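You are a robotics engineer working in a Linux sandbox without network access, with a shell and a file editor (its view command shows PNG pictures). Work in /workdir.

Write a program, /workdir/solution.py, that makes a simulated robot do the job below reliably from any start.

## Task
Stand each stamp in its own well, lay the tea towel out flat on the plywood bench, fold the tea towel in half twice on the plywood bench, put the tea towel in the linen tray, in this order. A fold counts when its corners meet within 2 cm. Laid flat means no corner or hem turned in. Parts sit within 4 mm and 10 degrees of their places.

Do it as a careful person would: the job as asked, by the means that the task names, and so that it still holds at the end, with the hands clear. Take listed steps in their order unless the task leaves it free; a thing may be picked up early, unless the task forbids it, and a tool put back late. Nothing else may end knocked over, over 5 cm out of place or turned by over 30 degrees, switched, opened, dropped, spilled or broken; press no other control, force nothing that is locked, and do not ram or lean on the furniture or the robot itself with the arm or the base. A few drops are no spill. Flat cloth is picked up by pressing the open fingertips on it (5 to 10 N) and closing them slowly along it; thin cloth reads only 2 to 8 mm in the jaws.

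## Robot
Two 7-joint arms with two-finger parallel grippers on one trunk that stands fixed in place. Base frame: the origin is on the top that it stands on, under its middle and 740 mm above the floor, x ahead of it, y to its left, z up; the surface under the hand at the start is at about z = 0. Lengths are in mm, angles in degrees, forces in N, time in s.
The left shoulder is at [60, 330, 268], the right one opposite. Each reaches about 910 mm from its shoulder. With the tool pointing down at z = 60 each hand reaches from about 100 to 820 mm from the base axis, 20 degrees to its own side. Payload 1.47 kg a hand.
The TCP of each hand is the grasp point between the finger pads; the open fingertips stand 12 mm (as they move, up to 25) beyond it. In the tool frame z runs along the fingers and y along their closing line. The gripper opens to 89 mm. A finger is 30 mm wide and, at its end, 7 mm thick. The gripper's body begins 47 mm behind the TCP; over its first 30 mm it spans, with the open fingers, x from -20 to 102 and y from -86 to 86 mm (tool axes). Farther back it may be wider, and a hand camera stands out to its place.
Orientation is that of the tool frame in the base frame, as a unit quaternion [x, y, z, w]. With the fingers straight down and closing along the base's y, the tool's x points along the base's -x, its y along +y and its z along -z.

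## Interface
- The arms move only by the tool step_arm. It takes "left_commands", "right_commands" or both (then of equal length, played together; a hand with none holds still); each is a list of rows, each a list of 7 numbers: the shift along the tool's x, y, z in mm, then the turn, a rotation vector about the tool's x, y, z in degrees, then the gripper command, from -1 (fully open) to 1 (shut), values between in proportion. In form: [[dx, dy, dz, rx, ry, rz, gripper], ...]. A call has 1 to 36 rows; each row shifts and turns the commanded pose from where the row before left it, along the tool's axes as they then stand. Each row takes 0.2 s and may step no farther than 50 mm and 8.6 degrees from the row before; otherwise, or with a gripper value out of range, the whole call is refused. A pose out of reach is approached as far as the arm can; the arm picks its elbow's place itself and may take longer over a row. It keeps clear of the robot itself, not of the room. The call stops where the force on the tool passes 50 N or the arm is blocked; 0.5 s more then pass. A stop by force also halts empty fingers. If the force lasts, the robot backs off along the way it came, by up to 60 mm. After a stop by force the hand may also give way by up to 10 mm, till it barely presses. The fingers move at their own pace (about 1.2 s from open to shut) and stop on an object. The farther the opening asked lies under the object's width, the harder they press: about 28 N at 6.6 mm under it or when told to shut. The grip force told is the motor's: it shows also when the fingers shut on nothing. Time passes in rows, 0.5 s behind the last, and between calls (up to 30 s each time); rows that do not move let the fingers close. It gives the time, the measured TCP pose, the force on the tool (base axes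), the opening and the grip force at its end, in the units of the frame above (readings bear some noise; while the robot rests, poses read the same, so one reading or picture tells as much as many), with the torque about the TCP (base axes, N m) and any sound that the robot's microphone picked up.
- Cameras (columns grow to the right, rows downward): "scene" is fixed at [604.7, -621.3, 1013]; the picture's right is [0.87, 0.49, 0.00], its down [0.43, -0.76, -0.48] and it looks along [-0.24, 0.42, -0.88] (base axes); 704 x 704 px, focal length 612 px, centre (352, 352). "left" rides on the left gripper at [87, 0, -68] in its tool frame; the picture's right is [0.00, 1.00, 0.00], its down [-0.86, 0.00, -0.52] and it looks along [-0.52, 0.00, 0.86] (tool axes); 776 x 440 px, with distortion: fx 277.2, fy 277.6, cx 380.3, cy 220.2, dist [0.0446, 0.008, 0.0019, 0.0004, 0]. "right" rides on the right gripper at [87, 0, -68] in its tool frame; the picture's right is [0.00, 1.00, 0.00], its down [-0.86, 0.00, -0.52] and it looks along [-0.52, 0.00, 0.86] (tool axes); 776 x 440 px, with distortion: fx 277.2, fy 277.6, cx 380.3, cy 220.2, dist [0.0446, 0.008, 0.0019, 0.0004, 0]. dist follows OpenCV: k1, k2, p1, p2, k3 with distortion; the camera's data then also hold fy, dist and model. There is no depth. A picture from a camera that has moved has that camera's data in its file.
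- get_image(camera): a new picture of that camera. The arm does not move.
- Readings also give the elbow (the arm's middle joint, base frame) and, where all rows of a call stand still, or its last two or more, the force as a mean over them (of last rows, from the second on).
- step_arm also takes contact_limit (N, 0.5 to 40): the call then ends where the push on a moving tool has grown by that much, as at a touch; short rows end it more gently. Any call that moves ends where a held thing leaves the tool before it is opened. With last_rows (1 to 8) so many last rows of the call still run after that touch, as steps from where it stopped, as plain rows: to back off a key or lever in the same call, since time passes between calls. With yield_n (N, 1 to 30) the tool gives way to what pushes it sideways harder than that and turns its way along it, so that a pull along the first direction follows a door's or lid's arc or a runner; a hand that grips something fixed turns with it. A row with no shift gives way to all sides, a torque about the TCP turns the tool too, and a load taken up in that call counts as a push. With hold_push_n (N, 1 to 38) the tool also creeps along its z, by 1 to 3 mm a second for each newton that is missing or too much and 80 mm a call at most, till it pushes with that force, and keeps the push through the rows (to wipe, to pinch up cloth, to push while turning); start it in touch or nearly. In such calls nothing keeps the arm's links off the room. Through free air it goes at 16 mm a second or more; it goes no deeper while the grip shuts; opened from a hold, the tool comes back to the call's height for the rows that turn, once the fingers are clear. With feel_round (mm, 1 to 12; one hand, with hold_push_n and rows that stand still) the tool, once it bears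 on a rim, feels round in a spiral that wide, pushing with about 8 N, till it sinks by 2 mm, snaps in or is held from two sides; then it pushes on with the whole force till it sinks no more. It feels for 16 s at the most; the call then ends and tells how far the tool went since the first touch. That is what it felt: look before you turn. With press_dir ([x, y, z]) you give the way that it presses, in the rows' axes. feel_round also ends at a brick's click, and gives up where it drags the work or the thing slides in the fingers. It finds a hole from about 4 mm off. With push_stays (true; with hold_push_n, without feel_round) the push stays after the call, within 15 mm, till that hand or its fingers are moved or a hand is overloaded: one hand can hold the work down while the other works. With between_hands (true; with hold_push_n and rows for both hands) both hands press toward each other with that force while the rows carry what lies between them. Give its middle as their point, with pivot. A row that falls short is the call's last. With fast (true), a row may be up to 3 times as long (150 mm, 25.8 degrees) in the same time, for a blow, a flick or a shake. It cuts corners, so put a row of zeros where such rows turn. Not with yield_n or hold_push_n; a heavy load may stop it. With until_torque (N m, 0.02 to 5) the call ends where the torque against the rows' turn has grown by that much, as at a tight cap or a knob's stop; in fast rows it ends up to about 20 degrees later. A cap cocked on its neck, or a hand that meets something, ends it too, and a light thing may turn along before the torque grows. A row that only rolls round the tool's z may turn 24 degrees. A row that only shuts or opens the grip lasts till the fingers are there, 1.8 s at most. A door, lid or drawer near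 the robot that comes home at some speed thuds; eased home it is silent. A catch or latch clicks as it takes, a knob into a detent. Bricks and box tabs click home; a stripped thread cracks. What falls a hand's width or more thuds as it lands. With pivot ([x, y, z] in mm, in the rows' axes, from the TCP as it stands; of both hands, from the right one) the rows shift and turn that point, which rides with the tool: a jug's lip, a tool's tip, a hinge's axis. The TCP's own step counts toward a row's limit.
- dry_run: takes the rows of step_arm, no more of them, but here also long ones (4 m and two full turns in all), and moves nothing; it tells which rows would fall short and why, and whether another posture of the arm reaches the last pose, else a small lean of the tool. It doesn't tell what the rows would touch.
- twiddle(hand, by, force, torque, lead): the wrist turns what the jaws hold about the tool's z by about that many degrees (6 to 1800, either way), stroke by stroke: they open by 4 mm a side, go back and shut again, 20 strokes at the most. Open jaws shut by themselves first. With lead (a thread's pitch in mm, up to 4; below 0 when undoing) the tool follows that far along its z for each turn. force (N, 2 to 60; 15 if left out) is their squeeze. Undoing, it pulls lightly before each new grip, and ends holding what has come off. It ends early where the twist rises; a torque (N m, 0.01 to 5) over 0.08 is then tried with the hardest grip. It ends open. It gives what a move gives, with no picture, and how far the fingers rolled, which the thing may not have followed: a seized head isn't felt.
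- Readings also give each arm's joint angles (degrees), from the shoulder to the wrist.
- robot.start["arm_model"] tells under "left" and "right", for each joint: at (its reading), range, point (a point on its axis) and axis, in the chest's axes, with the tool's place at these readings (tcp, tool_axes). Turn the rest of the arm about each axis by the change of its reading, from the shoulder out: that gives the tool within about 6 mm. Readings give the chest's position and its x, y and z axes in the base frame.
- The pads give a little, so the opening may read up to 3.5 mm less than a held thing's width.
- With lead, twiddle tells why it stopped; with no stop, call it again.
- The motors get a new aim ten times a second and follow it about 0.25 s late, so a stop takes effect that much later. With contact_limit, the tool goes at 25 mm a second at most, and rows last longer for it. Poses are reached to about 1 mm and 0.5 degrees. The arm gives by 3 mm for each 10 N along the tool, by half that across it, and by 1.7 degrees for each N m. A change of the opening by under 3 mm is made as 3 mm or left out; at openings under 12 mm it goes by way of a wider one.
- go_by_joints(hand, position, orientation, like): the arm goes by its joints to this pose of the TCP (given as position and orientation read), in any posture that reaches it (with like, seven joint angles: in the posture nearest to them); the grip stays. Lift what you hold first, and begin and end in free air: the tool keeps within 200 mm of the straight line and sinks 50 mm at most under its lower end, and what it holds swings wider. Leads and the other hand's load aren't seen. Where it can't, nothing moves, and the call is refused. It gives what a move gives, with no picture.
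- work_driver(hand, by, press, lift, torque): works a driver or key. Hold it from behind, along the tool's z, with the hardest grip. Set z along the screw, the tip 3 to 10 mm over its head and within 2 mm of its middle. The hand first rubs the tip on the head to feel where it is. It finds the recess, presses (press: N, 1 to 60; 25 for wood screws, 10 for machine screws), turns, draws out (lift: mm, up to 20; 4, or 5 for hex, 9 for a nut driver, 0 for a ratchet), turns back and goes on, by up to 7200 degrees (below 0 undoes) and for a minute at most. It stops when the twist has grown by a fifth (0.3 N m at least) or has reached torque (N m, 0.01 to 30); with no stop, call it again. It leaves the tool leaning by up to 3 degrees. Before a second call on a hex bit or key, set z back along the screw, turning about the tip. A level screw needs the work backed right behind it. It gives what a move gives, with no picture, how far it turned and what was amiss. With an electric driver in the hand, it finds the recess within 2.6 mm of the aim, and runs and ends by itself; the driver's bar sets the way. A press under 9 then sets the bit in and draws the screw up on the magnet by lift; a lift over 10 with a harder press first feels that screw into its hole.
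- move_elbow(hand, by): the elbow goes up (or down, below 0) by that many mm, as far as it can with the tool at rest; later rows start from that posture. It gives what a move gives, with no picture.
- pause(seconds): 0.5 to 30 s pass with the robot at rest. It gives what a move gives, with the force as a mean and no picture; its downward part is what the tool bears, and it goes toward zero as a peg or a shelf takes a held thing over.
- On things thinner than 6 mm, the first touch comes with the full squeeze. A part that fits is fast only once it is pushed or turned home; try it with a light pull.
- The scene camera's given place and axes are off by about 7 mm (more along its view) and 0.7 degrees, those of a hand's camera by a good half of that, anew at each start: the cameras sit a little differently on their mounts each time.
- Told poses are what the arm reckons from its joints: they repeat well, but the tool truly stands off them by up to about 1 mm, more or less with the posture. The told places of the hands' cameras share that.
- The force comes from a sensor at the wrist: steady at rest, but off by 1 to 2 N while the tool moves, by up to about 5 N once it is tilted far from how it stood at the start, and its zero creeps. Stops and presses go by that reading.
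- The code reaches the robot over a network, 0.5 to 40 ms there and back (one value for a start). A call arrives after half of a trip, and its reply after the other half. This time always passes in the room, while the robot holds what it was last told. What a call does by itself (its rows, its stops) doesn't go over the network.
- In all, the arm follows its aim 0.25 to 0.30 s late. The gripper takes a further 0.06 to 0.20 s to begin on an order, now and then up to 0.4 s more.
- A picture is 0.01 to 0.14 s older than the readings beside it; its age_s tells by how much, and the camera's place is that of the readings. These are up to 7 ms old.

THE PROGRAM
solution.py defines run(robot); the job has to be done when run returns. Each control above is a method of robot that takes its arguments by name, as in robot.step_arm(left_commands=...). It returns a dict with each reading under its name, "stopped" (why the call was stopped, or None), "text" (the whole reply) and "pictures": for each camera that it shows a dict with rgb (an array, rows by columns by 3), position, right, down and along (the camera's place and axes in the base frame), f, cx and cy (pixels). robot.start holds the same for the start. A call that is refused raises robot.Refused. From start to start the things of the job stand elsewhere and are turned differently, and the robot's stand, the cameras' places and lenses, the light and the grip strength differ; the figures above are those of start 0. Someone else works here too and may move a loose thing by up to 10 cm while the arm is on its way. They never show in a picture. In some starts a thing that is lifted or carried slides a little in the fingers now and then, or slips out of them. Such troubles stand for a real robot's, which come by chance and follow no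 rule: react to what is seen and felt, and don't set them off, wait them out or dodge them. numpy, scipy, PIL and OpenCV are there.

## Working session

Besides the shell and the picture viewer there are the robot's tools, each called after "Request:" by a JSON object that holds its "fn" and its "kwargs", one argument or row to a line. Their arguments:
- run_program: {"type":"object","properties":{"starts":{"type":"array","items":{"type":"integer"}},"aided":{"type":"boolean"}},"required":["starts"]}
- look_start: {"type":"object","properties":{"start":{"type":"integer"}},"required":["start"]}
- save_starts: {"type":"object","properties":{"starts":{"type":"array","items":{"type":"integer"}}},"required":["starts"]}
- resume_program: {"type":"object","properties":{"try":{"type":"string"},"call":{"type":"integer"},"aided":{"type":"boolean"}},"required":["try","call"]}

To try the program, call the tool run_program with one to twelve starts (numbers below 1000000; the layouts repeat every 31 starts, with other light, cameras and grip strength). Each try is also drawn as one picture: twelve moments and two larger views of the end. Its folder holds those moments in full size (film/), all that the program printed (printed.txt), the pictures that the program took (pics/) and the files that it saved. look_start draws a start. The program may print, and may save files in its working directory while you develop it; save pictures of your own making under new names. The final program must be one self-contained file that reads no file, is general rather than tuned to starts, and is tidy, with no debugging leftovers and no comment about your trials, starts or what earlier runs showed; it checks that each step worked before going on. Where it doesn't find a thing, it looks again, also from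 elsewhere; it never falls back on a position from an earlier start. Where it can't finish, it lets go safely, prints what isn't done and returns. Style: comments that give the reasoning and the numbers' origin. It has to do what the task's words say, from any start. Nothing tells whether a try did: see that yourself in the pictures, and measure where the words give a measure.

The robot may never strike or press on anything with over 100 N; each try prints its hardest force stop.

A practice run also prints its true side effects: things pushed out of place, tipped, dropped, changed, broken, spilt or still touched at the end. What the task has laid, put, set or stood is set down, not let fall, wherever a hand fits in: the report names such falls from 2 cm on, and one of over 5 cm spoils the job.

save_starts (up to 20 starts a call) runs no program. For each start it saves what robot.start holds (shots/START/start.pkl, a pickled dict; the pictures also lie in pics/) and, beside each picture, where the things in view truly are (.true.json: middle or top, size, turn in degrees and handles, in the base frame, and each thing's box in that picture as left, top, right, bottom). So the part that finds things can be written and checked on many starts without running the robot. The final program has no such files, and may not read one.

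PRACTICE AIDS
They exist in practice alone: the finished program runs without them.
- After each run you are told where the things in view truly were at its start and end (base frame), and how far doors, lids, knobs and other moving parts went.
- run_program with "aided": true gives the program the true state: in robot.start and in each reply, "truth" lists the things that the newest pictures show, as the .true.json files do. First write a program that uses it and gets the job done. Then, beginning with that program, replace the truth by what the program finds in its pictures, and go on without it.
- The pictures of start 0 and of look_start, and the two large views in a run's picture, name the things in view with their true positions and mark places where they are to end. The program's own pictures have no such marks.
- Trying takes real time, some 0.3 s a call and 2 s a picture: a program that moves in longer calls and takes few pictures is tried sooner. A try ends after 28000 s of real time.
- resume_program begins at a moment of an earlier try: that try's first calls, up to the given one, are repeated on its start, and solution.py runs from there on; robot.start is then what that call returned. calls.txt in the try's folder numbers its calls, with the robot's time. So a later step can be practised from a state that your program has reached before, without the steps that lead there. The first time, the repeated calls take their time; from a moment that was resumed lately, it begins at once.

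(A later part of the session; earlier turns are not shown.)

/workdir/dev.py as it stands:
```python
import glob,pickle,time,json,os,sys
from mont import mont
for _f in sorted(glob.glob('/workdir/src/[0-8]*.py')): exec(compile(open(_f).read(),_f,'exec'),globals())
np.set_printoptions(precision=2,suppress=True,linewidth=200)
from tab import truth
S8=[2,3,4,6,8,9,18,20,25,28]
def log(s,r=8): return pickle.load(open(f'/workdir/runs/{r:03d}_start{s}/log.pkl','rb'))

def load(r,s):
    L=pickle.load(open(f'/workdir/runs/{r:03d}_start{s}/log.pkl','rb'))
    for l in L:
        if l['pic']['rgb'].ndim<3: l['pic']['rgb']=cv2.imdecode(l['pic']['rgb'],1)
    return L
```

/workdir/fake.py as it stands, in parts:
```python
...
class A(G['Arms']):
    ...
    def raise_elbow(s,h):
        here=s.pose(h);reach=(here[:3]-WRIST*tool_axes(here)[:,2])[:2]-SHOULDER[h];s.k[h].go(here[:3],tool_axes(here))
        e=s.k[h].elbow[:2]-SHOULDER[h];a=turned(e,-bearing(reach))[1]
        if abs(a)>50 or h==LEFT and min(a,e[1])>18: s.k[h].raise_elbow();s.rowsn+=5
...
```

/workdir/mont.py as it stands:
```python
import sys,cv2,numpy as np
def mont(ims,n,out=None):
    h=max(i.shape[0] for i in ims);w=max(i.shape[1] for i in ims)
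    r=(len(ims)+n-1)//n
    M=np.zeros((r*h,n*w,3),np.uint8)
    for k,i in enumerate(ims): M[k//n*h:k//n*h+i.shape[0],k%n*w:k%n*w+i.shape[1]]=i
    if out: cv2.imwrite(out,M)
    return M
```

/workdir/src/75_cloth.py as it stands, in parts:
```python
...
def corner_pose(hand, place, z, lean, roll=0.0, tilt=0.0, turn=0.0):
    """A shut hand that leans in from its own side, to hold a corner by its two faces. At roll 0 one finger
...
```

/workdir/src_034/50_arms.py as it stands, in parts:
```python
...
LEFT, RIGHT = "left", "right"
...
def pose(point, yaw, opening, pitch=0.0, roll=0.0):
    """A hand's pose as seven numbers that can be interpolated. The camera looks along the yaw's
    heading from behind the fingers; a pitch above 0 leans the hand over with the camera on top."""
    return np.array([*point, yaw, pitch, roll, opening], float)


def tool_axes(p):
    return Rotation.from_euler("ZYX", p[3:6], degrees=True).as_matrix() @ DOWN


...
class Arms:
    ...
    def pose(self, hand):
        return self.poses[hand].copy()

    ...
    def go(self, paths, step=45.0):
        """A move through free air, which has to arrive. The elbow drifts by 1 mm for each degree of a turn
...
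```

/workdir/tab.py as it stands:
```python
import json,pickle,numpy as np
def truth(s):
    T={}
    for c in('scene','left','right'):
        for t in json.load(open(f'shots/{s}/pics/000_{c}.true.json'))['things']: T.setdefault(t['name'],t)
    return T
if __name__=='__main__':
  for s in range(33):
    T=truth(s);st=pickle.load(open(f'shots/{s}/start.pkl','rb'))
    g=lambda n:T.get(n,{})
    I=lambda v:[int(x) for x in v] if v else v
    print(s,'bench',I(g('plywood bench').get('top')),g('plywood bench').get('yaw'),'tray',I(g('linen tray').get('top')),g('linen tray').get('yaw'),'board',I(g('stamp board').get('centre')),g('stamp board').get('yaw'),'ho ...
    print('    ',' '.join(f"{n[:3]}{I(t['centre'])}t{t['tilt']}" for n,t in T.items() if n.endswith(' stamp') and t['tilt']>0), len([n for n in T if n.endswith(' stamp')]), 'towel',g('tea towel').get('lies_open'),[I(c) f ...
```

```bash
cd /workdir && for s in 0 17 12; do echo "=== $s"; awk '/EXP F1seen/{f=1} f' runs/034_start$s/notes.txt | awk '/TRUTH held/{g=1} g' | head -34 | cut -c1-260; done
```

```text
=== 0
  TRUTH held (0.5, 23.0, [[625, 56, 23], [627, 48, 16], [319, 70, 1], [318, 66, 2]])
EXP jaws l 2.9 [[-2,2,-35],[0,1,-25]]
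EXP jaws r 1.6 []
EXP hold [2.9, 1.6]
     t 446.7 #203 l[514.4, 44.1, 158.6, -270.1, 55.1, 0.1] w2.3 F[-0.2, -6.5, -2.4] E[183, 310, 538] r[514.6, -155.5, 158.7, -90.0, 55.0, -0.0] w1.3 F[-0.1, 7.1, 0.3] E[171, -370, 540] 
EXP hold [2.3, 1.3]
     pic 37 left
  TRUTH apex (0.33, 160.0, [[513, 53, 160], [513, 42, 158], [319, 68, 1], [318, 64, 2]])
EXP apex 6 [[-284,69],[-284,-148]] true [[0,-1],[-1,212]]
     t 451.0 #205 l[352.4, 57.9, 74.7, -300.7, 42.7, -21.9] w2.3 F[-0.1, -8.7, -1.9] E[113, 304, 560] r[353.1, -136.5, 74.7, -59.4, 42.8, 21.9] w1.3 F[0.2, 9.2, 0.1] E[93, -308, 562] 
EXP hold [2.3, 1.3]
     pic 38 left
  TRUTH check (0.27, 79.0, [[353, 68, 79], [352, 57, 76], [309, 67, 1], [308, 63, 2]])
EXP lay 24 over -13 [-13,-14] (3, '[-13,-9]') 451.0
     t 458.1 #207 l[322.5, 58.0, 34.3, -341.8, 17.3, -42.2] w2.3 F[-0.2, -5.2, -1.4] E[237, 489, 447] r[322.9, -136.5, 34.3, -18.2, 17.4, 42.2] w1.6 F[-0.6, 6.0, 0.8] E[154, -525, 471] 
EXP hold [2.3, 1.6]
     pic 39 scene
  TRUTH laid (0.26, 40.0, [[327, 69, 40], [322, 59, 35], [309, 67, 1], [308, 64, 2]])
EXP laid [12, 3, 42, 37, 43, 36]
     pic 40 left
  TRUTH laid (0.26, 40.0, [[327, 69, 40], [322, 59, 35], [309, 67, 1], [308, 64, 2]])
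     t 459.7 #210 l[326.9, 51.6, 40.7, -341.8, 17.3, -42.1] w23.6 F[-0.3, -0.2, -2.0] E[235, 481, 455] r[327.6, -129.9, 40.4, -18.2, 17.3, 42.2] w24.5 F[-0.3, 0.8, 0.2] E[156, -519, 475] 
     t 462.1 #211 l[326.9, 83.1, 71.5, -341.8, 17.3, -42.0] w23.6 F[-0.2, -0.4, -1.9] E[169, 507, 480] r[327.5, -161.3, 71.3, -18.2, 17.2, 42.1] w24.5 F[-0.5, 1.0, 0.1] E[83, -541, 475] 
     elbow left 199 [169.7, 507.0, 480.0] [171.0, 507.1, 480.0] [ 0.2  1.5 -1.   0.1 -0.   0.3  0. ] 463.0
     elbow right -211 [83.0, -541.9, 475.0] [85.0, -513.9, 500.0] [ 0.1 -0.9 -0.6  0.1 -0.2 -0.1  0. ] 464.2
     t 466.2 #214 l[327.1, 83.3, 141.3, -341.7, 17.3, -41.9] w23.6 F[-0.2, -0.2, -2.0] E[105, 539, 474] r[327.4, -161.5, 141.2, -18.3, 17.2, 42.1] w24.5 F[-0.1, 0.9, 0.0] E[9, -522, 490] 
     pic 41 scene
  TRUTH folded (0.26, 35.0, [[317, 83, 6], [315, 66, 6], [310, 69, 1], [309, 65, 2]])
EXP F2 D [-1,4,-1] A [-8,18,4] B [-6,1,4] MAX 20
     t 467.3 #216 r[327.6, -161.7, 180.1, -18.3, 17.1, 42.1] w24.5 F[-0.2, 0.8, 0.2] E[-19, -522, 479] 
EXP unwound right [-16.7, -26.6, -0.5, 117.2, -0.1, 89.3, 2.7]
     t 471.0 #217 r[380.1, -429.9, 380.4, -199.9, -0.0, -0.1] w24.5 F[-0.3, 0.5, -0.1] E[-20, -306, 554] 
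     t 472.5 #218 r[379.9, -430.1, 380.0, -200.0, -0.0, -0.0] w88.7 F[-0.1, 0.1, 0.1] E[-20, -306, 553] 
     t 474.2 #219 l[327.8, 70.5, 153.2, -341.7, 17.3, -41.7] w23.6 F[-0.2, -0.3, -1.8] E[111, 533, 478] stopped in row 2 (left hand): the arm was blocked (forearm on something outside); the commanded pose is now the measured one
=== 17
  TRUTH held (0.51, 21.0, [[675, -47, 19], [678, -55, 12], [372, -30, 1], [370, -37, 2]])
EXP jaws l 2.8 [[-3,1,-32],[0,0,-21]]
EXP jaws r 3.2 []
EXP hold [2.8, 3.2]
     t 379.0 #172 l[565.6, -56.4, 158.9, -269.9, 55.0, 0.0] w2.4 F[-0.2, -3.5, -0.7] E[234, 280, 502] r[565.7, -255.6, 158.4, -89.9, 55.0, -0.0] w1.5 F[-0.1, 4.8, -0.4] E[201, -424, 512] 
EXP hold [2.4, 1.5]
     pic 33 left
  TRUTH apex (0.34, 160.0, [[564, -48, 160], [565, -61, 158], [370, -31, 1], [368, -38, 2]])
EXP apex 6 [[-289,-31],[-293,-249]] true [[5,0],[7,211]]
     elbow right -57 [201.0, -424.9, 512.0] [206.9, -400.0, 517.2] [-1.   2.  -2.2  0.1  0.2 -0.2  0. ] 380.3
     t 384.5 #175 l[390.7, -43.4, 74.7, -300.7, 42.8, -21.9] w2.4 F[-0.4, -5.2, -0.7] E[173, 275, 537] r[387.4, -237.5, 74.3, -59.3, 42.7, 21.9] w1.5 F[0.1, 6.5, -0.3] E[123, -345, 559] 
EXP hold [2.4, 1.5]
     pic 34 left
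  TRUTH check (0.25, 77.0, [[392, -35, 77], [390, -48, 75], [361, -31, 1], [359, -38, 2]])
EXP lay 32 over 0 [2,-1] (3, '[0,-9]') 384.5
     t 389.9 #177 l[368.7, -42.9, 34.1, -341.8, 17.4, -42.2] w2.4 F[-0.5, -2.5, 0.2] E[294, 396, 440] r[365.6, -237.2, 34.1, -18.3, 17.3, 42.1] w1.5 F[-0.2, 2.9, 1.6] E[94, -541, 474] 
EXP hold [2.4, 1.5]
     pic 35 scene
  TRUTH laid (0.25, 41.0, [[373, -34, 38], [366, -45, 33], [362, -30, 1], [361, -37, 3]])
EXP laid [13, 7, 37, 35, 38, 31]
     pic 36 left
  TRUTH laid (0.25, 41.0, [[373, -34, 38], [366, -45, 33], [362, -30, 1], [361, -37, 3]])
     t 391.5 #180 l[373.3, -49.6, 40.4, -341.7, 17.3, -42.1] w23.7 F[-0.4, 0.9, -0.4] E[291, 392, 445] r[370.1, -230.7, 40.2, -18.3, 17.3, 42.1] w23.7 F[-0.1, 0.5, -0.5] E[95, -542, 474] 
     t 393.8 #181 l[373.3, -18.3, 71.4, -341.7, 17.3, -42.0] w23.7 F[-0.1, 0.6, -0.5] E[259, 428, 466] r[370.1, -262.1, 71.2, -18.4, 17.3, 42.1] w23.7 F[-0.1, 0.4, -0.6] E[36, -565, 449] 
     elbow left 182 [259.0, 428.1, 466.0] [257.8, 424.8, 468.9] [ 0.2  0.6 -0.4  0.1 -0.   0.2  0. ] 395.0
     elbow right -230 [36.0, -565.1, 449.0] [52.2, -531.1, 487.0] [ 0.2 -0.9 -0.5 -0.1 -0.1 -0.1  0. ] 396.1
     t 397.7 #184 l[373.4, -18.1, 141.2, -341.6, 17.3, -42.0] w23.7 F[-0.4, 0.4, -0.6] E[202, 439, 506] r[370.0, -262.3, 141.1, -18.4, 17.2, 42.0] w23.7 F[-0.1, 0.4, -0.5] E[-7, -551, 454] 
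     pic 37 scene
  TRUTH folded (0.26, 39.0, [[357, -22, 10], [358, -40, 9], [362, -30, 1], [361, -37, 2]])
EXP F2 D [-1,7,-1] A [4,15,8] B [3,-3,7] MAX 18
     t 398.6 #186 l[373.2, -18.4, 154.4, -341.6, 17.3, -41.8] w23.7 F[-0.4, 0.6, -0.7] E[192, 441, 510] stopped in row 2 (left hand): the arm was blocked; the commanded pose is now the measured one
TROUBLE 2 stopped in row 2 (left hand): the arm was blocked; the commanded pose is now the measured one 398.6
     pic 38 scene
  TRUTH trouble (0.26, 39.0, [[357, -22, 10], [358, -40, 9], [362, -30, 1], [361, -37, 2]])
=== 12
  TRUTH held (0.5, 24.0, [[574, 8, 24], [577, -4, 15], [278, 26, 1], [269, 16, 4]])
EXP jaws l 2.4 [[-7,1,-39],[-4,0,-24]]
EXP jaws r 1.6 []
EXP hold [2.4, 1.6]
     t 462.9 #212 l[468.2, -6.4, 158.9, -270.0, 55.0, 0.1] w2.4 F[-0.9, -4.6, 0.3] E[157, 297, 546] r[468.3, -206.3, 158.8, -90.0, 55.1, 0.0] w1.1 F[0.8, 5.2, -0.8] E[135, -343, 554] 
EXP hold [2.4, 1.1]
     pic 40 left
  TRUTH apex (0.34, 159.0, [[467, 9, 159], [467, -6, 156], [276, 26, 1], [267, 15, 5]])
EXP apex 6 [[-287,22],[-293,-192]] true [[6,4],[4,207]]
     t 467.3 #214 l[294.8, 11.4, 74.9, -300.8, 42.8, -22.0] w2.4 F[-1.2, -7.3, 0.3] E[90, 297, 562] r[290.1, -183.3, 74.6, -59.3, 42.8, 22.0] w1.1 F[0.9, 8.1, -0.6] E[31, -317, 564] 
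EXP hold [2.4, 1.1]
     pic 41 left
  TRUTH check (0.26, 78.0, [[299, 26, 78], [296, 11, 73], [264, 26, 1], [256, 14, 5]])
EXP lay 32 over -2 [2,-6] (3, '[-1,-12]') 467.3
     t 473.1 #216 l[281.7, 11.1, 54.1, -323.6, 31.7, -35.3] w2.4 F[-0.5, -4.1, 0.2] E[-44, 156, 486] r[273.9, -181.7, 51.2, -33.2, 29.1, 36.4] w1.1 F[1.1, 5.3, -0.1] E[33, -543, 474] 
     short time: 473.1 left_position: [281.7, 11.1, 54.1] left_orientation: [-0.365, 0.845, -0.358, -0.156] left_force: [-0.5, -4.1, 0.2] left_torque: [-0.28, -0.04, 0.02] left_gripper_width: 2.4 left_gripper_fo
     t 473.9 #217 l[281.7, 10.9, 54.1, -323.7, 31.7, -35.1] w2.4 F[-0.5, -4.8, 0.2] E[-44, 156, 486] r[274.4, -182.1, 50.6, -33.2, 29.0, 36.4] w1.1 F[0.8, 5.5, 0.0] E[34, -543, 475] 
TROUBLE 1 the left arm fell short 473.9
     pic 42 scene
  TRUTH trouble (0.26, 59.0, [[289, 26, 59], [283, 11, 53], [264, 26, 1], [256, 14, 5]])
     t 476.2 #219 l[281.8, 10.6, 54.2, -323.8, 31.7, -35.2] w39.7 F[-0.6, 1.4, 0.0] E[-43, 155, 486] r[274.2, -182.0, 50.6, -33.1, 29.0, 36.6] w39.2 F[0.3, -0.4, -0.2] E[32, -544, 473] 
     t 477.0 #220 l[282.4, 13.0, 56.3, -322.8, 31.5, -34.4] w39.7 F[-0.3, 1.3, 0.2] E[-47, 157, 486] r[276.4, -195.2, 60.7, -33.7, 28.4, 35.8] w39.2 F[0.8, -0.6, -0.4] E[2, -536, 474] 
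     short time: 477.0 left_position: [282.4, 13.0, 56.3] left_orientation: [-0.369, 0.846, -0.352, -0.155] left_force: [-0.3, 1.3, 0.2] left_torque: [-0.12, -0.07, 0.05] left_gripper_width: 39.7 left_gripper_fo
     t 477.8 #221 l[282.2, 12.8, 56.3, -322.8, 31.5, -34.4] w39.7 F[-0.4, 1.0, 0.0] E[-47, 157, 486] r[274.3, -192.7, 61.1, -32.9, 29.1, 36.8] w39.2 F[0.0, -0.2, -0.5] E[3, -539, 471] 
     elbow left -202 [-47.1, 157.9, 486.1] [-47.1, 157.9, 486.1] [0. 0. 0. 0. 0. 0. 0.] 478.6
     t 479.4 #223 l[282.3, 12.8, 56.3, -322.8, 31.5, -34.4] w39.7 F[-0.5, 1.5, 0.2] E[-47, 157, 486] 
     short time: 479.4 left_position: [282.3, 12.8, 56.3] left_orientation: [-0.369, 0.846, -0.352, -0.155] left_force: [-0.5, 1.5, 0.2] left_torque: [-0.14, -0.09, 0.06] left_gripper_width: 39.7 left_gripper_fo
     t 480.2 #224 l[282.2, 12.8, 56.3, -322.8, 31.5, -34.4] w39.7 F[-0.3, 1.2, 0.1] E[-47, 157, 486] 
TROUBLE 1 the left arm fell short 480.2
     pic 43 scene
  TRUTH trouble (0.26, 47.0, [[278, 25, 47], [270, 8, 35], [264, 26, 1], [256, 14, 5]])
     t 481.3 #226 l[282.2, 12.8, 56.3, -322.9, 31.6, -34.3] w39.7 F[-0.4, 1.2, 0.0] E[-47, 157, 486] r[274.1, -203.0, 71.5, -32.8, 28.9, 36.9] w39.2 F[0.1, -0.4, -0.3] E[-25, -533, 468] 
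     short time: 481.3 left_position: [282.2, 12.8, 56.3] left_orientation: [-0.369, 0.846, -0.352, -0.156] left_force: [-0.4, 1.2, 0.0] left_torque: [-0.13, -0.07, 0.05] left_gripper_width: 39.7 left_gripper_fo
     t 482.1 #227 l[282.2, 12.8, 56.3, -322.8, 31.5, -34.4] w39.7 F[-0.3, 1.1, 0.0] E[-47, 157, 486] r[274.3, -203.2, 71.3, -32.9, 29.1, 36.8] w39.2 F[0.2, -0.5, -0.5] E[-25, -533, 468] 
```

```bash
cd /workdir && cat ik.py && cat > r1.py <<'E'
from dev import *
for s in (0,17,22,1,3,12):
    L=load(34,s);f=False
    for l in L:
        if l.get('tag')=='F1': f=True
        if f and l.get('tag') in('held','apex','check','laid','folded') and l['cam'] in('left','scene'):
            n=l['now'];print(s,l['tag'],l['cam'],np.int32(n['left_joint angles']),np.int32(n['left_elbow']),np.int32(n['right_joint angles']),np.int32(n['right_elbow']))
        if f and l.get('tag')=='folded': break
E
python3 r1.py; python3 -c "
import pickle;d=pickle.load(open('/workdir/shots/0/start.pkl','rb'));m=d['arm_model']
for h in m:
  print(h,[j['range'] for j in m[h]['joints']] if 'joints' in m[h] else m[h])"
```

```text
# offline arm model for the kinematic dummy
import pickle,numpy as np,cv2
M=pickle.load(open('/workdir/shots/0/start.pkl','rb'))['arm_model']
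class Arm:
    def __init__(s,h):
        m=M[h];s.q0=np.array(m['at']);s.q=s.q0.copy();s.rg=np.array(m['range']);s.P=np.array(m['point'])+[0,0,268];s.W=np.array(m['axis']);s.W/=np.linalg.norm(s.W,axis=1)[:,None]
        s.rg[3,0]=19;s.t=np.array(m['tcp'])+[0,0,268];s.R=np.array(m['tool_axes']).T
    def fk(s,q):
        R=np.eye(3);t=np.zeros(3);P=[];W=[]
        for p,w,d in zip(s.P,s.W,np.radians(q-s.q0)):
            P.append(R@p+t);W.append(R@w);r=cv2.Rodrigues(w*d)[0];t=t+R@(p-r@p);R=R@r
        return R@s.t+t,R@s.R,np.array(P),np.array(W)
    def go(s,pos,axes,n=12):
        for i in range(n):
            t,R,P,W=s.fk(s.q);e=np.r_[pos-t,200*cv2.Rodrigues(axes@R.T)[0].ravel()]
            J=np.r_[np.cross(W,t-P).T,200*W.T];free=np.ones(7)
            for k in range(2):
                Jf=J*free;dq=Jf.T@np.linalg.solve(Jf@Jf.T+60*np.eye(6),e)
                free=free*~(((s.q>=s.rg[:,1]-1)&(dq>0))|((s.q<=s.rg[:,0]+1)&(dq<0)))
            s.q=np.clip(s.q+np.clip(np.degrees(dq),-8,8),s.rg[:,0]+1,s.rg[:,1]-1)
            if np.linalg.norm(e)<.3: break
        t,R,P,W=s.fk(s.q);s.elbow=P[3];return np.linalg.norm(pos-t),np.degrees(np.linalg.norm(cv2.Rodrigues(axes@R.T)[0]))
    def raise_elbow(s):
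        t0,R0=s.fk(s.q)[:2]
        for i in range(40):
            t,R,P,W=s.fk(s.q);J=np.r_[np.cross(W,t-P).T,200*W.T];n=np.linalg.svd(J)[2][-1];g=sum(n[k]*np.cross(W[k],P[3]-P[k])[2] for k in range(3))
            s.q=s.q+n*np.clip(g/20,-3,3);s.go(t0,R0,3)
0 held scene [  9  48   4  94  73  53 -43] [310 287 424] [-16  48  21  98  53  51 -42] [ 308 -383  424]
0 apex left [   3   14   12  123   72   53 -127] [183 310 538] [ -36   14   39  127   58   57 -128] [ 171 -370  540]
0 check left [   9    1   19  152   90   40 -164] [113 304 560] [ -31   -3   43  157   79   49 -167] [  93 -308  562]
0 laid scene [ -54   50   78  163   28  -11 -171] [237 489 447] [ 102  -44  -98  168   21    3 -176] [ 154 -525  471]
0 laid left [ -54   50   78  163   28  -11 -171] [237 489 447] [ 102  -44  -98  168   21    3 -176] [ 154 -525  471]
0 folded scene [ -91   47  105  166  -10   15 -129] [105 539 474] [  61  -46  -60  168   10   30 -156] [   9 -522  490]
17 held scene [ 16  61   6  70  68  50 -29] [330 244 360] [-22  58  18  79  43  64 -37] [ 320 -419  379]
17 apex left [  11   27   16  106   69   44 -117] [234 280 502] [ -44   26   37  113   43   64 -125] [ 201 -424  512]
17 check left [  15   15   25  135   93   29 -159] [173 275 537] [ -33    2   25  150   59   55 -168] [ 123 -345  559]
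17 laid scene [ -27   49   62  147    0  -12 -138] [294 396 440] [ -94   42   75  159    3   24 -175] [  94 -541  474]
17 laid left [ -27   49   62  147    0  -12 -138] [294 396 440] [ -94   42   75  159    3   24 -175] [  94 -541  474]
17 folded scene [ -54   36   92  150   14    5 -139] [202 439 506] [-119   52  101  156   -9   46 -155] [  -7 -551  454]
22 held scene [  4  56   6  79  64  57 -36] [331 304 385] [ -5  55  10  82  57  59 -38] [ 331 -346  391]
22 apex left [  -3   22   15  113   65   55 -124] [216 324 520] [ -19   22   24  115   57   58 -125] [ 212 -360  521]
22 check left [   0    7   21  145   82   41 -163] [144 310 552] [ -17    4   29  149   75   46 -165] [ 131 -324  556]
22 laid scene [ -57   50   67  156  -11   -1 -143] [229 504 441] [ -68   44   76  159   23    6 -176] [ 186 -510  470]
22 laid left [ -57   50   67  156  -11   -1 -143] [229 504 441] [ -68   44   76  159   23    6 -176] [ 186 -510  470]
22 folded scene [ -89   39  105  157   14   20 -153] [114 503 504] [-103   41  108  160   11   28 -155] [  66 -518  497]
1 held scene [  4  55   1  81  66  61 -38] [330 307 391] [ -5  56  14  81  55  55 -36] [ 333 -342  386]
1 apex left [  -1   20    9  114   65   59 -126] [212 325 524] [ -21   23   31  115   57   53 -123] [ 216 -362  520]
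1 check left [   1    7   13  144   76   44 -162] [150 315 551] [ -19    8   37  146   76   41 -161] [ 149 -328  552]
1 laid scene [ -65   50   68  156  -13    4 -146] [204 526 439] [ -59   45   75  156   26    2 -175] [ 213 -493  464]
1 laid left [ -65   50   68  156  -13    4 -146] [204 526 439] [ -59   45   75  156   26    2 -175] [ 213 -493  464]
1 folded scene [ -94   40  103  156   10   26 -153] [ 97 515 497] [ -93   41  104  158    9   23 -150] [ 101 -517  496]
3 held scene [ 16  53   8  85  73  46 -37] [314 248 400] [-24  50  17  93  46  61 -43] [ 301 -421  416]
3 held scene [ 14  53  11  85  72  45 -36] [316 254 398] [-11  48   1  92  59  68 -48] [ 310 -378  422]
3 apex left [   9   21   20  115   74   42 -121] [208 285 522] [ -22   14    9  122   55   72 -135] [ 179 -369  538]
3 check left [  16   12   29  140  102   27 -164] [154 275 545] [ -20   -3    9  157   59   57 -171] [  95 -334  564]
3 laid scene [ 130   73  -81  148  131   88 -175] [-86  82 343] [  69  -49 -103  167  -19   26 -163] [  29 -563  451]
3 laid left [ 130   73  -81  148  131   88 -175] [-86  82 343] [  69  -49 -103  167  -19   26 -163] [  29 -563  451]
3 folded scene [ 134   73 -103  151  112   96 -169] [-98  95 362] [  44  -55  -70  164   -9   51 -158] [ -69 -527  448]
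12 held scene [ 14  44   6 102  80  48 -47] [292 265 441] [ -6  40   1 107  65  63 -53] [ 290 -354  455]
12 apex left [  12   10   13  129   79   46 -127] [157 297 546] [ -13    5    6  134   60   67 -136] [ 135 -343  554]
12 check left [  20   -1   23  155  106   34 -167] [ 90 297 562] [  -7  -15   10  170   72   53 -169] [  31 -317  564]
left {'at': [-28.58, -17.34, 8.94, 129.48, 2.9, 67.68, 158.8], 'range': [[-175.0, 175.0], [-116.0, 118.0], [-175.0, 175.0], [-3.0, 181.0], [-175.0, 175.0], [-95.0, 178.0], [-175.0, 175.0]], 'point': [[60.0, 330.0, 0.0], [60.0, 330.0, 0.0], [-16.7, 288.2, 279.7], [30.7, 304.7, 295.2], [355.0, 426.0, 236.7], [355.0, 426.0, 236.7], [426.0, 453.3, 139.8]], 'axis': [[0.0, 0.0, -1.0], [-0.4784, 0.8781, 0.0], [0.2617, 0.1426, -0.9545], [-0.3424, 0.9384, 0.0463], [-0.8629, -0.3335, 0.3797], [-0.3607, 0.9327, -0.0005], [-0.0004, 0.0004, 1.0]], 'slides': [False, False, False, False, False, False, False], 'tcp': [426.0, 453.3, -10.0], 'tool_axes': [[-1.0, 0.001, -0.0004], [0.001, 1.0, -0.0004], [0.0004, -0.0004, -1.0]]}
right {'at': [37.37, -10.68, 1.91, 117.72, 0.38, 72.98, -140.82], 'range': [[-175.0, 175.0], [-116.0, 118.0], [-175.0, 175.0], [-3.0, 181.0], [-175.0, 175.0], [-95.0, 178.0], [-175.0, 175.0]], 'point': [[60.0, -330.0, 0.0], [60.0, -330.0, 0.0], [16.8, -363.0, 288.0], [56.7, -330.3, 297.7], [328.0, -108.9, 271.4], [328.0, -108.9, 271.4], [386.9, -60.9, 174.3]], 'axis': [[0.0, 0.0, 1.0], [-0.607, 0.7947, 0.0], [-0.1473, -0.1125, 0.9827], [-0.6327, 0.7744, -0.0062], [0.7416, 0.6035, -0.2931], [-0.6312, 0.7756, 0.0001], [-0.0004, -0.0002, -1.0]], 'slides': [False, False, False, False, False, False, False], 'tcp': [386.9, -61.0, 24.6], 'tool_axes': [[-1.0, 0.0007, 0.0004], [0.0007, 1.0, -0.0002], [-0.0004, -0.0002, -1.0]]}
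```

```bash
cd /workdir && cat > r2.py <<'E'
from fake import *
import copy
def eff(p):
    ax=tool_axes(p);d=np.cross([0,1,0],ax[:,1]);d=d*np.sign(d@-ax[:,0]);return np.degrees(np.arctan2(-d[2],-d[0]))%360
for h,ys in ((LEFT,(-60,50,100)),(RIGHT,(-260,-150,-100))):
  for x in (300,370,430):
    for y in ys:
      out=[]
      for lean,tilt in ((45,20),(45,0),(45,-20),(45,-35),(35,0),(35,-20),(55,0),(55,-20)):
        a=A();k=a.k[h];p0=a.pose(h);p1=corner_pose(h,[x+100,y],120,lean,40,0)
        for u in np.linspace(0,1,15): p=p0+(p1-p0)*u;k.go(p[:3],tool_axes(p))
        k.raise_elbow()
        for u in np.linspace(0,1,8): p=corner_pose(h,[x+100*(1-u),y],120-90*u,lean,40+30*u,tilt*u);k.go(p[:3],tool_axes(p))
        k.raise_elbow();q7=k.q[6];mx=70+(172+q7)
        p=corner_pose(h,[x,y],30,lean,mx,tilt)
        out.append('%3d/%3d(q4 %3d ex %4d)'%(mx,eff(p),k.q[3],k.elbow[0]))
      print(h[0],x,'%4d'%y,*out)
E
python3 r2.py
```

```text
l 300  -60 142/112(q4 140 ex  155) 113/107(q4 145 ex  127)  68/ 94(q4 147 ex  115)  68/109(q4 153 ex    4) 133/118(q4 142 ex  123)  68/ 96(q4 140 ex  102) 102/ 99(q4 148 ex  140)  69/ 92(q4 152 ex  128)
l 300   50 136/107(q4 151 ex  137) 111/105(q4 159 ex  101)  72/ 97(q4 164 ex   88)  68/109(q4 171 ex   -5) 127/113(q4 158 ex   89)  71/ 99(q4 159 ex   81) 100/ 98(q4 160 ex  126)  69/ 92(q4 166 ex  113)
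l 300  100 134/104(q4 154 ex  132) 110/105(q4 164 ex   90)  73/ 98(q4 170 ex   72)  68/109(q4 178 ex   -9) 126/113(q4 164 ex   73)  76/102(q4 166 ex   60)  99/ 97(q4 163 ex  122)  69/ 92(q4 170 ex  108)
l 370  -60 147/118(q4 130 ex  192) 120/112(q4 136 ex  161)  77/101(q4 139 ex  144)  68/109(q4 146 ex   60) 140/124(q4 135 ex  156)  81/104(q4 134 ex  133) 107/104(q4 138 ex  175)  75/ 97(q4 143 ex  160)
l 370   50 140/110(q4 139 ex  179) 115/108(q4 148 ex  141)  78/101(q4 154 ex  125)  68/109(q4 161 ex   54) 131/116(q4 148 ex  128)  81/104(q4 150 ex  115) 104/102(q4 148 ex  165)  74/ 97(q4 155 ex  150)
l 370  100 138/108(q4 141 ex  176) 114/107(q4 152 ex  135)  79/102(q4 159 ex  115)  68/109(q4 167 ex   47) 128/114(q4 152 ex  117)  82/105(q4 157 ex  101) 103/101(q4 151 ex  163)  74/ 97(q4 158 ex  148)
l 430  -60 152/123(q4 119 ex  223) 126/117(q4 128 ex  192)  84/106(q4 131 ex  174)  68/109(q4 137 ex  111) 146/130(q4 127 ex  186)  91/110(q4 127 ex  166) 113/109(q4 129 ex  205)  80/102(q4 134 ex  189)
l 430   50 145/115(q4 128 ex  215) 120/112(q4 138 ex  178)  83/105(q4 144 ex  159)  68/109(q4 151 ex  107) 135/120(q4 138 ex  165)  88/109(q4 142 ex  148) 109/106(q4 138 ex  199)  79/101(q4 145 ex  183)
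l 430  100 142/112(q4 129 ex  213) 118/110(q4 141 ex  173)  83/105(q4 148 ex  153)  68/109(q4 156 ex  110) 131/116(q4 141 ex  157)  88/109(q4 147 ex  137) 108/105(q4 140 ex  198)  79/101(q4 147 ex  182)
r 300 -260 126/ 97(q4 152 ex  144) 108/102(q4 164 ex   80)  79/102(q4 173 ex   43)  68/109(q4 180 ex  -32) 120/108(q4 168 ex   38)  89/109(q4 179 ex   -9)  95/ 94(q4 158 ex  142)  69/ 93(q4 165 ex  124)
r 300 -150 132/102(q4 155 ex  131) 110/104(q4 166 ex   79)  76/100(q4 174 ex   54)  68/109(q4 179 ex   11) 125/112(q4 168 ex   54)  81/105(q4 173 ex   35)  98/ 96(q4 164 ex  121)  69/ 93(q4 171 ex  104)
r 300 -100 134/104(q4 154 ex  132) 110/105(q4 164 ex   90)  74/ 98(q4 170 ex   71)  68/109(q4 178 ex   -9) 126/113(q4 163 ex   71)  77/102(q4 166 ex   57)  99/ 97(q4 163 ex  121)  69/ 92(q4 170 ex  108)
r 370 -260 130/100(q4 139 ex  187) 108/103(q4 151 ex  140)  79/102(q4 160 ex  112)  68/109(q4 168 ex   29) 119/107(q4 155 ex  107)  86/107(q4 165 ex   72) 100/ 98(q4 147 ex  177)  74/ 96(q4 154 ex  161)
r 370 -150 135/105(q4 142 ex  177) 112/106(q4 153 ex  132)  79/102(q4 161 ex  109)  68/109(q4 170 ex   50) 125/112(q4 155 ex  109)  84/106(q4 161 ex   87) 102/100(q4 151 ex  165)  74/ 97(q4 159 ex  148)
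r 370 -100 138/108(q4 141 ex  177) 114/107(q4 152 ex  135)  79/102(q4 158 ex  116)  68/109(q4 167 ex   54) 128/114(q4 152 ex  118)  83/106(q4 157 ex  100) 103/101(q4 151 ex  163)  74/ 97(q4 158 ex  148)
r 430 -260 135/105(q4 127 ex  218) 112/106(q4 140 ex  177)  83/105(q4 150 ex  153)  68/109(q4 154 ex  138) 121/109(q4 143 ex  153)  88/108(q4 154 ex  123) 105/103(q4 136 ex  204)  79/101(q4 144 ex  187)
r 430 -150 140/110(q4 130 ex  213) 116/109(q4 142 ex  172)  83/105(q4 151 ex  149)  68/109(q4 158 ex  120) 128/114(q4 144 ex  153)  88/109(q4 151 ex  129) 107/104(q4 140 ex  198)  79/100(q4 148 ex  182)
r 430 -100 142/113(q4 130 ex  213) 118/110(q4 141 ex  174)  83/105(q4 148 ex  154)  68/109(q4 156 ex  110) 132/117(q4 141 ex  159)  88/109(q4 147 ex  140) 108/105(q4 140 ex  198)  79/101(q4 147 ex  182)
```

```bash
cd /workdir && for s in 18 6; do echo "=== $s"; awk '/EXP F1seen/{f=1} f' runs/034_start$s/notes.txt | awk '/TRUTH check/{g=1} g' | grep -v "short time" | head -24 | cut -c1-250; done; cat v1.py k5.py | head -60
```

```text
=== 18
  TRUTH check (0.25, 78.0, [[289, 58, 78], [289, 57, 74], [274, 36, 3], [275, 62, 1]])
EXP lay 40 over 1 [5,-3] (3, '[1,10]') 502.6
     t 506.6 #234 l[282.9, 51.7, 67.2, -311.2, 38.3, -28.2] w2.3 F[-1.0, -14.4, 1.3] E[68, 306, 565] r[277.3, -141.1, 61.1, -43.3, 35.6, 31.8] w2.8 F[-0.6, 14.2, 0.7] E[85, -521, 495] 
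     t 507.6 #235 l[282.2, 54.8, 65.3, -312.8, 37.4, -29.1] w2.3 F[-0.7, -17.1, 1.7] E[45, 278, 561] r[278.9, -141.8, 62.3, -43.0, 35.4, 31.4] w2.3 F[-0.8, 17.5, 0.5] E[82, -517, 498] 
TROUBLE 1 the left arm fell short 507.6
     pic 43 scene
  TRUTH trouble (0.25, 68.0, [[284, 60, 68], [284, 59, 64], [274, 37, 4], [275, 62, 1]])
     t 510.5 #237 l[282.3, 53.9, 65.6, -312.8, 37.5, -29.1] w39.6 F[-0.4, 0.5, 1.9] E[42, 273, 560] r[279.0, -141.4, 62.3, -43.0, 35.5, 31.5] w39.6 F[-1.5, -0.2, 0.3] E[85, -519, 496] 
     t 512.9 #238 l[283.1, 93.6, 164.5, -311.2, 36.8, -27.9] w39.6 F[0.2, 0.4, 1.3] E[-103, 267, 508] r[280.5, -177.0, 161.9, -44.3, 34.7, 30.4] w39.6 F[-1.4, -0.2, 0.2] E[-90, -483, 474] 
     t 513.9 #239 l[282.5, 85.6, 166.1, -312.8, 37.4, -29.1] w39.6 F[-0.4, 0.4, 2.0] E[-102, 264, 509] r[279.2, -172.9, 162.9, -43.1, 35.5, 31.4] w39.6 F[-1.4, -0.1, 0.0] E[-88, -486, 473] 
     elbow left -108 [-102.0, 264.9, 509.1] [-70.2, 352.0, 535.0] [-0.1 -0.  -0.1  0.  -0.2  0.2  0. ] 515.1
     elbow right -169 [-88.1, -486.1, 473.9] [-99.0, -325.1, 519.0] [ 0.2  0.4 -0.  -0.3 -0.1 -0.1  0. ] 516.6
     t 521.0 #242 l[372.6, 115.8, 241.6, -289.8, -0.1, 0.0] w55.2 F[-0.3, 0.3, 0.8] E[-16, 278, 551] r[366.2, -242.0, 266.8, -92.6, 0.0, -0.0] w55.7 F[-0.1, -0.3, 0.1] E[-59, -239, 524] 
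     elbow right 119 [-59.9, -239.9, 524.9] [-56.9, -289.9, 539.0] [-0.1  0.6  0.3  0.2  0.1 -0.   0. ] 522.2
     t 524.1 #244 l[385.2, 164.0, 268.5, -266.9, 0.0, 0.0] w70.8 F[-0.2, 0.5, 0.6] E[-27, 269, 546] r[372.7, -328.6, 319.0, -142.2, 0.1, 0.0] w70.4 F[-0.2, -0.2, 0.2] E[-48, -262, 535] 
     elbow left -93 [-27.0, 269.1, 546.0] [-23.2, 284.0, 550.1] [ 0.1 -0.3 -0.  -0.3  0.   0.   0. ] 525.1
     elbow right 68 [-48.9, -262.0, 535.9] [-52.7, -298.0, 541.2] [ 0.3  0.7 -0.1  0.2  0.3  0.   0. ] 526.2
     t 528.4 #247 l[400.0, 219.9, 300.0, -240.0, 0.0, 0.0] w88.8 F[-0.5, 0.7, 0.7] E[-23, 272, 547] r[380.0, -429.9, 380.0, -200.0, 0.0, -0.0] w86.7 F[-0.1, -0.3, -0.1] E[-13, -282, 553] 
     elbow left -80 [-23.8, 272.8, 547.8] [-20.1, 297.0, 553.0] [-0.  -0.3  0.  -0.  -0.2 -0.   0. ] 529.4
     t 531.4 #249 l[351.5, 3.3, 340.0, -270.0, 16.0, 0.0] w88.8 F[-0.3, 0.4, 1.3] E[1, 312, 558] 
     pic 44 left
  TRUTH F1 (0.26, 30.0, [[259, 65, 2], [255, 63, 1], [274, 37, 3], [275, 63, 1]])
TROUBLE 1 the tea towel doesn't lie folded 531.4
     pic 45 scene
=== 6
  TRUTH check (0.26, 78.0, [[304, 25, 78], [299, 5, 75], [261, 24, 1], [255, 13, 3]])
EXP lay 24 over 0 [5,-5] (3, '[1,-13]') 471.4
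     t 478.2 #218 l[271.5, 10.6, 42.9, -334.7, 23.3, -39.9] w2.4 F[0.3, -3.8, 0.2] E[-121, 113, 363] r[269.6, -183.7, 37.7, -20.9, 19.9, 41.3] w2.0 F[-0.7, 4.4, 0.7] E[52, -538, 480] 
     t 479.2 #219 l[271.6, 10.4, 42.9, -334.7, 23.0, -39.9] w2.4 F[0.0, -4.7, 0.1] E[-122, 114, 363] r[269.9, -184.2, 37.7, -21.3, 19.6, 41.2] w2.0 F[-1.3, 4.7, 0.9] E[50, -541, 478] 
TROUBLE 1 the left arm fell short 479.2
     pic 40 scene
  TRUTH trouble (0.25, 49.0, [[279, 23, 49], [268, 6, 42], [260, 24, 1], [254, 13, 3]])
     t 481.8 #221 l[271.7, 10.1, 43.0, -334.7, 23.0, -39.9] w39.6 F[-0.1, -0.4, 0.2] E[-121, 115, 363] r[269.8, -184.0, 37.8, -21.3, 19.7, 41.3] w40.0 F[-0.7, 1.4, 1.6] E[50, -542, 475] 
     t 484.2 #222 l[271.4, 41.7, 143.8, -334.7, 23.1, -39.8] w39.6 F[0.1, -0.3, 0.3] E[-144, 125, 339] r[270.1, -215.5, 138.8, -21.3, 19.6, 41.3] w40.0 F[-0.5, 1.2, -0.2] E[-118, -520, 412] 
     t 485.2 #223 l[271.4, 42.0, 179.9, -334.7, 23.1, -39.8] w39.6 F[0.0, -0.2, 0.0] E[-143, 124, 340] 
EXP unwound left [17.8, -23.8, 0.0, 128.2, 0.1, 75.4, -42.2]
     t 488.6 #224 l[400.1, 219.6, 300.6, -240.0, 0.2, -0.1] w39.6 F[-0.3, -0.1, 0.1] E[-7, 351, 556] 
     t 490.2 #225 l[399.9, 220.0, 299.8, -240.0, -0.1, 0.0] w88.8 F[-0.1, -0.1, 0.2] E[-6, 350, 557] 
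     t 491.1 #226 r[270.3, -215.6, 180.0, -21.4, 19.5, 41.2] w40.0 F[-0.7, 0.6, 0.2] E[-130, -523, 388] 
EXP unwound right [-17.5, -26.5, 0.1, 117.2, 0.0, 89.3, 2.9]
     t 494.7 #227 r[380.6, -430.0, 380.0, -200.1, 0.0, 0.1] w40.0 F[0.2, 0.6, -0.4] E[-20, -305, 553] 
     t 496.2 #228 r[379.8, -430.0, 380.0, -199.9, 0.0, 0.0] w88.8 F[-0.4, 0.9, -0.5] E[-20, -305, 552] 
     t 498.4 #229 l[350.0, -61.6, 339.8, -270.1, 15.9, 0.0] w88.8 F[0.0, -0.1, 0.1] E[58, 314, 564] 
     pic 41 left
  TRUTH F1 (0.26, 37.0, [[239, 19, 3], [239, -9, 6], [258, 19, 1], [252, 7, 3]])
TROUBLE 1 the tea towel doesn't lie folded 498.4
     pic 42 scene
  TRUTH trouble (0.26, 37.0, [[239, 19, 3], [239, -9, 6], [258, 19, 1], [252, 7, 3]])
     t 502.5 #232 l[400.0, 220.2, 299.8, -239.9, -0.0, -0.0] w88.8 F[0.0, 0.1, 0.4] E[-5, 353, 557] 
# v1.py RUN:start:index ... : top views of S pictures with labels
from dev import *
ims=[];H=230;n=4
for a in sys.argv[1:]:
    r,s,k=a.split(':');L=load(int(r),int(s));b=[t for l in L for n_,t in l['truth'].items() if n_=='stamp board'][0];bc=np.array((b.get('centre') or b['top'])[:2])
    S=[l for l in L if l.get('tag')=='S']
    for k in (range(len(S)) if k=='*' else eval('range(%s)'%k.replace('-',',')) if '-' in k else [int(k)]):
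        l=S[k];t=l['truth']['tea towel'];m=np.array(t['centre'][:2]);G=Grid(m-H,m+H,2*H/(1800//n))
        v=View(l['pic'],l.get('mount',np.zeros(6)));im=np.ascontiguousarray(np.uint8(G.draw(v,v.rgb,4.))[::-1,::-1,::-1])
        def P(c): p=(np.array(c[:2])-G.low)/G.step;return int(im.shape[1]-1-p[1]),int(im.shape[0]-1-p[0])
        for i,c in enumerate(t['own_corners']): cv2.circle(im,P(c),3,(0,0,255),-1);cv2.putText(im,'ABCD'[i],P(c),0,.5,(0,0,255))
        try:
            seen=Sighting(v,[(bc,0.0,BOARD_SIZE)])
            for c in np.flatnonzero(seen.known): cv2.putText(im,'%d%d'%tuple(CELLS[c]),tuple(np.add(P(seen.places[c]),[-8,4])),0,.4,(0,0,0) if seen.shares[c]>.5 else (120,120,120),1)
        except Trouble: pass
        cv2.putText(im,'%s/%s/%d'%(r,s,k),(3,14),0,.5,(255,0,0));ims.append(im)
mont(ims,n,'v/a.jpg')
from dev import *
ims=[]
for a in sys.argv[1:]:
    r,s,tag,k,cam=a.split(':');L=[l for l in load(int(r),int(s)) if l.get('tag')==tag and l['cam'][0]==cam];l=L[int(k)];im=l['pic']['rgb'][...,::-1]
    if cam=='s':
        t=l['truth'].get('tea towel');v=View(l['pic'],np.zeros(6));p=np.int32(v.project(np.array(t['centre'],float)[None])[0]) if t else [352,352];x,y=np.clip(p[0],170,534),np.clip(p[1],125,579);im=im[y-125:y+125,x-170:x+170]
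    else: im=im[:,90:686]
    im=cv2.resize(np.ascontiguousarray(im),(600,443),interpolation=cv2.INTER_CUBIC);cv2.putText(im,a,(3,14),0,.5,(255,0,0));ims.append(im)
mont(ims,3,'v/a.jpg')
```

```bash
cd /workdir && cp -r src src_035 && cat q1.py | head -30; sed -n 1,75p src/20_view.py; python3 - <<'E'
from dev import *
L=load(35,7)
print([(i,l.get('tag'),l['cam'][0]) for i,l in enumerate(L)])
E
```

```text
from dev import *
def sight(L,l):
    b=[t for m in L for n_,t in m['truth'].items() if n_=='stamp board'][0];bc=np.array((b.get('centre') or b['top'])[:2])
    return Sighting(View(l['pic'],l.get('mount',np.zeros(6))),[(bc,0.0,BOARD_SIZE)])
if __name__=='__main__':
  for r in map(int,sys.argv[1].split(',')):
    for d in sorted(glob.glob('runs/%03d_start*'%r)):
        s=int(d.split('start')[1])
        try: L=load(r,s)
        except Exception as e: continue
        S=[l for l in L if l.get('tag')=='S' and 'tea towel' in l['truth']][:7];out=[];last=None;n=0
        for l in S:
            try: seen=sight(L,l)
            except Exception: continue
            t=l['truth']['tea towel'];c=np.array(t['own_corners'])
            k=seen.shares>.5
            if k.sum()<25 and k[[5,9,10,14]].all() and not out:
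                v=unit(seen.places[9]-seen.places[5]);u=turned(v,90);u*=np.sign(u@(seen.places[14]-seen.places[9]))
                last=(I((c[3,:2]-seen.places[9])@np.array([u,v]).T),I((c[0,:2]-seen.places[5])@np.array([u,v]).T),int(k[19]))
            if k.sum()>=34:
                out.append(I([np.linalg.norm(c[i,:2]-seen.places[j]) for i,j in ((0,0),(1,30),(2,34),(3,4))])+'z%d'%c[3,2])
        print(r,s,last,*out[:3],flush=True)


# ---------------------------------------------------------------- pictures

# The handles, the wells' rims and the towel's print share eight colours, in this order.
RED, BLUE, GREEN, YELLOW, ORANGE, PURPLE, PINK, TEAL = range(8)
PAINTS = [(225, 85, 75), (75, 115, 195), (90, 165, 85), (240, 200, 60),
          (245, 165, 85), (165, 115, 205), (245, 165, 200), (95, 195, 195)]
# Where each lies in hue (degrees) and saturation, from deep shade to glare. Wood borders on
# orange and yellow, and the board on teal, so these three begin at a higher saturation.
GAMUTS = [[(-2, .33), (12, .40), (15, 1), (-12, 1), (-12, .58), (-1, .54)],
          [(201, .25), (238, .2), (238, 1), (201, 1)],
          [(78, .28), (140, .22), (147, .4), (147, 1), (78, 1)],
          [(33, .72), (45, .52), (56, .38), (68, .36), (68, 1), (32, 1)],
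          [(16, .5), (25, .56), (32, .68), (32, 1), (16, 1)],
          [(246, .15), (292, .14), (316, .38), (300, 1), (246, 1)],
          [(294, .07), (338, .08), (358, .36), (358, .54), (334, .6), (302, .2)],
          [(152, .36), (197, .37), (197, 1), (152, 1)]]


def gamut_table(corners):
    """A gamut with soft borders, to be looked up by saturation (per cent) and hue."""
    table = np.zeros((101, 3 * 360), np.float32)
    cv2.fillPoly(table, [np.int32(np.multiply(corners, [1, 100]) + [360, 0])], 1.0)
    return cv2.GaussianBlur(table, (0, 0), 1.8).reshape(101, 3, 360).sum(1)


GAMUT_TABLES = [gamut_table(corners) for corners in GAMUTS]


def sample(image, pixels):
    """Bilinear look-up at an array of (column, row); zero outside the picture."""
    flat = np.asarray(pixels, np.float32).reshape(-1, 2)
    count = len(flat)
    rows = np.zeros((count // 1024 + 1, 1024, 2), np.float32)  # remap takes no long rows
    rows.reshape(-1, 2)[:count] = flat
    values = cv2.remap(image, rows, None, cv2.INTER_LINEAR)
    values = values.reshape(-1, *image.shape[2:])[:count]
    return values.reshape(*np.shape(pixels)[:-1], *image.shape[2:])


def ramp(value, low, high):
    return np.clip((value - low) / (high - low), 0, 1)


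class View:
    """A picture and its camera. `mount` corrects the told place of the camera:
    a shift (mm) and a turn (degrees), both in the camera's own axes."""

    def __init__(self, picture, mount=np.zeros(6)):
        self.rgb = cv2.GaussianBlur(np.asarray(picture["rgb"], np.float32), (0, 0), 0.8)
        u, _, vt = np.linalg.svd(np.array([picture[k] for k in ("right", "down", "along")], float))
        self.told = np.array(picture["position"], float), u @ vt
        self.focal = np.array([picture["f"], picture.get("fy", picture["f"])], float)
        self.centre = np.array([picture["cx"], picture["cy"]], float)
        self.dist = np.array(picture.get("dist", np.zeros(5)), float)
        self.hsv = cv2.cvtColor(self.rgb / 255, cv2.COLOR_RGB2HSV)
        self.maps = {}
        self.covers = []  # outlines (pixels) of things that are known to stand in the way
        self.remount(mount)

    def remount(self, mount):
        position, axes = self.told
        self.position = position + mount[:3] @ axes
        self.axes = spin(mount[3:]).T @ axes

    def project(self, points):
        q = (np.asarray(points, float) - self.position) @ self.axes.T
        x, y = (q[..., i] / np.maximum(q[..., 2], 1.0) for i in (0, 1))
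        k1, k2, p1, p2, k3 = self.dist
        r = np.minimum(x * x + y * y, 9.0)
        radial = 1 + r * (k1 + r * (k2 + r * k3))
        return np.stack([x * radial + 2 * p1 * x * y + p2 * (r + 2 * x * x),
                         y * radial + 2 * p2 * x * y + p1 * (r + 2 * y * y)], -1) * self.focal + self.centre

[(0, None, 'l'), (1, None, 'l'), (2, None, 'l'), (3, None, 'l'), (4, None, 'l'), (5, 'tray', 'r'), (6, 'S', 'l'), (7, 'S', 'l'), (8, 'trouble', 's'), (9, 'tray', 'r'), (10, 'S', 'l'), (11, 'S', 'l'), (12, 'hover', 'l'), (13, 'out', 'l'), (14, 'held', 's'), (15, 'hang', 's'), (16, 'low', 's'), (17, 'S', 'l'), (18, 'hover', 'l'), (19, 'S', 'l'), (20, 'hover', 'l'), (21, 'S', 'l'), (22, 'hover', 'l'), (23, 'out', 'l'), (24, 'held', 's'), (25, 'hang', 's'), (26, 'apex', 'l'), (27, 'check', 'l'), (28, 'laid', 's'), (29, 'laid', 'l'), (30, 'folded', 's'), (31, 'F1', 'l'), (32, 'F1', 'l'), (33, 'hover', 'r'), (34, 'F1', 'l'), (35, 'hover', 'r'), (36, 'out', 'l'), (37, 'held', 's'), (38, 'hang', 's'), (39, 'apex', 'l'), (40, 'check', 'l'), (41, 'laid', 's'), (42, 'laid', 'l'), (43, 'folded', 's'), (44, 'F2', 'l'), (45, 'hover', 'r'), (46, 'F2', 'l'), (47, 'tray', 'r'), (48, 'tray', 'r'), (49, 'hover', 'r'), (50, 'out', 'l'), (51, 'held', 's'), (52, 'overtray', 'l'), (53, 'laid', 's'), (54, 'T', 'r'), (55, 'tray', 'r'), (56, 'tray', 'r')]
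```

```bash
cd /workdir && python3 k5.py 35:7:check:0:l 35:14:check:0:l 35:7:apex:0:l 34:17:check:1:l 34:22:check:1:l 34:17:apex:1:l 34:17:laid:1:l 34:0:check:1:l 34:18:check:1:l
```

```text
(no output)
```

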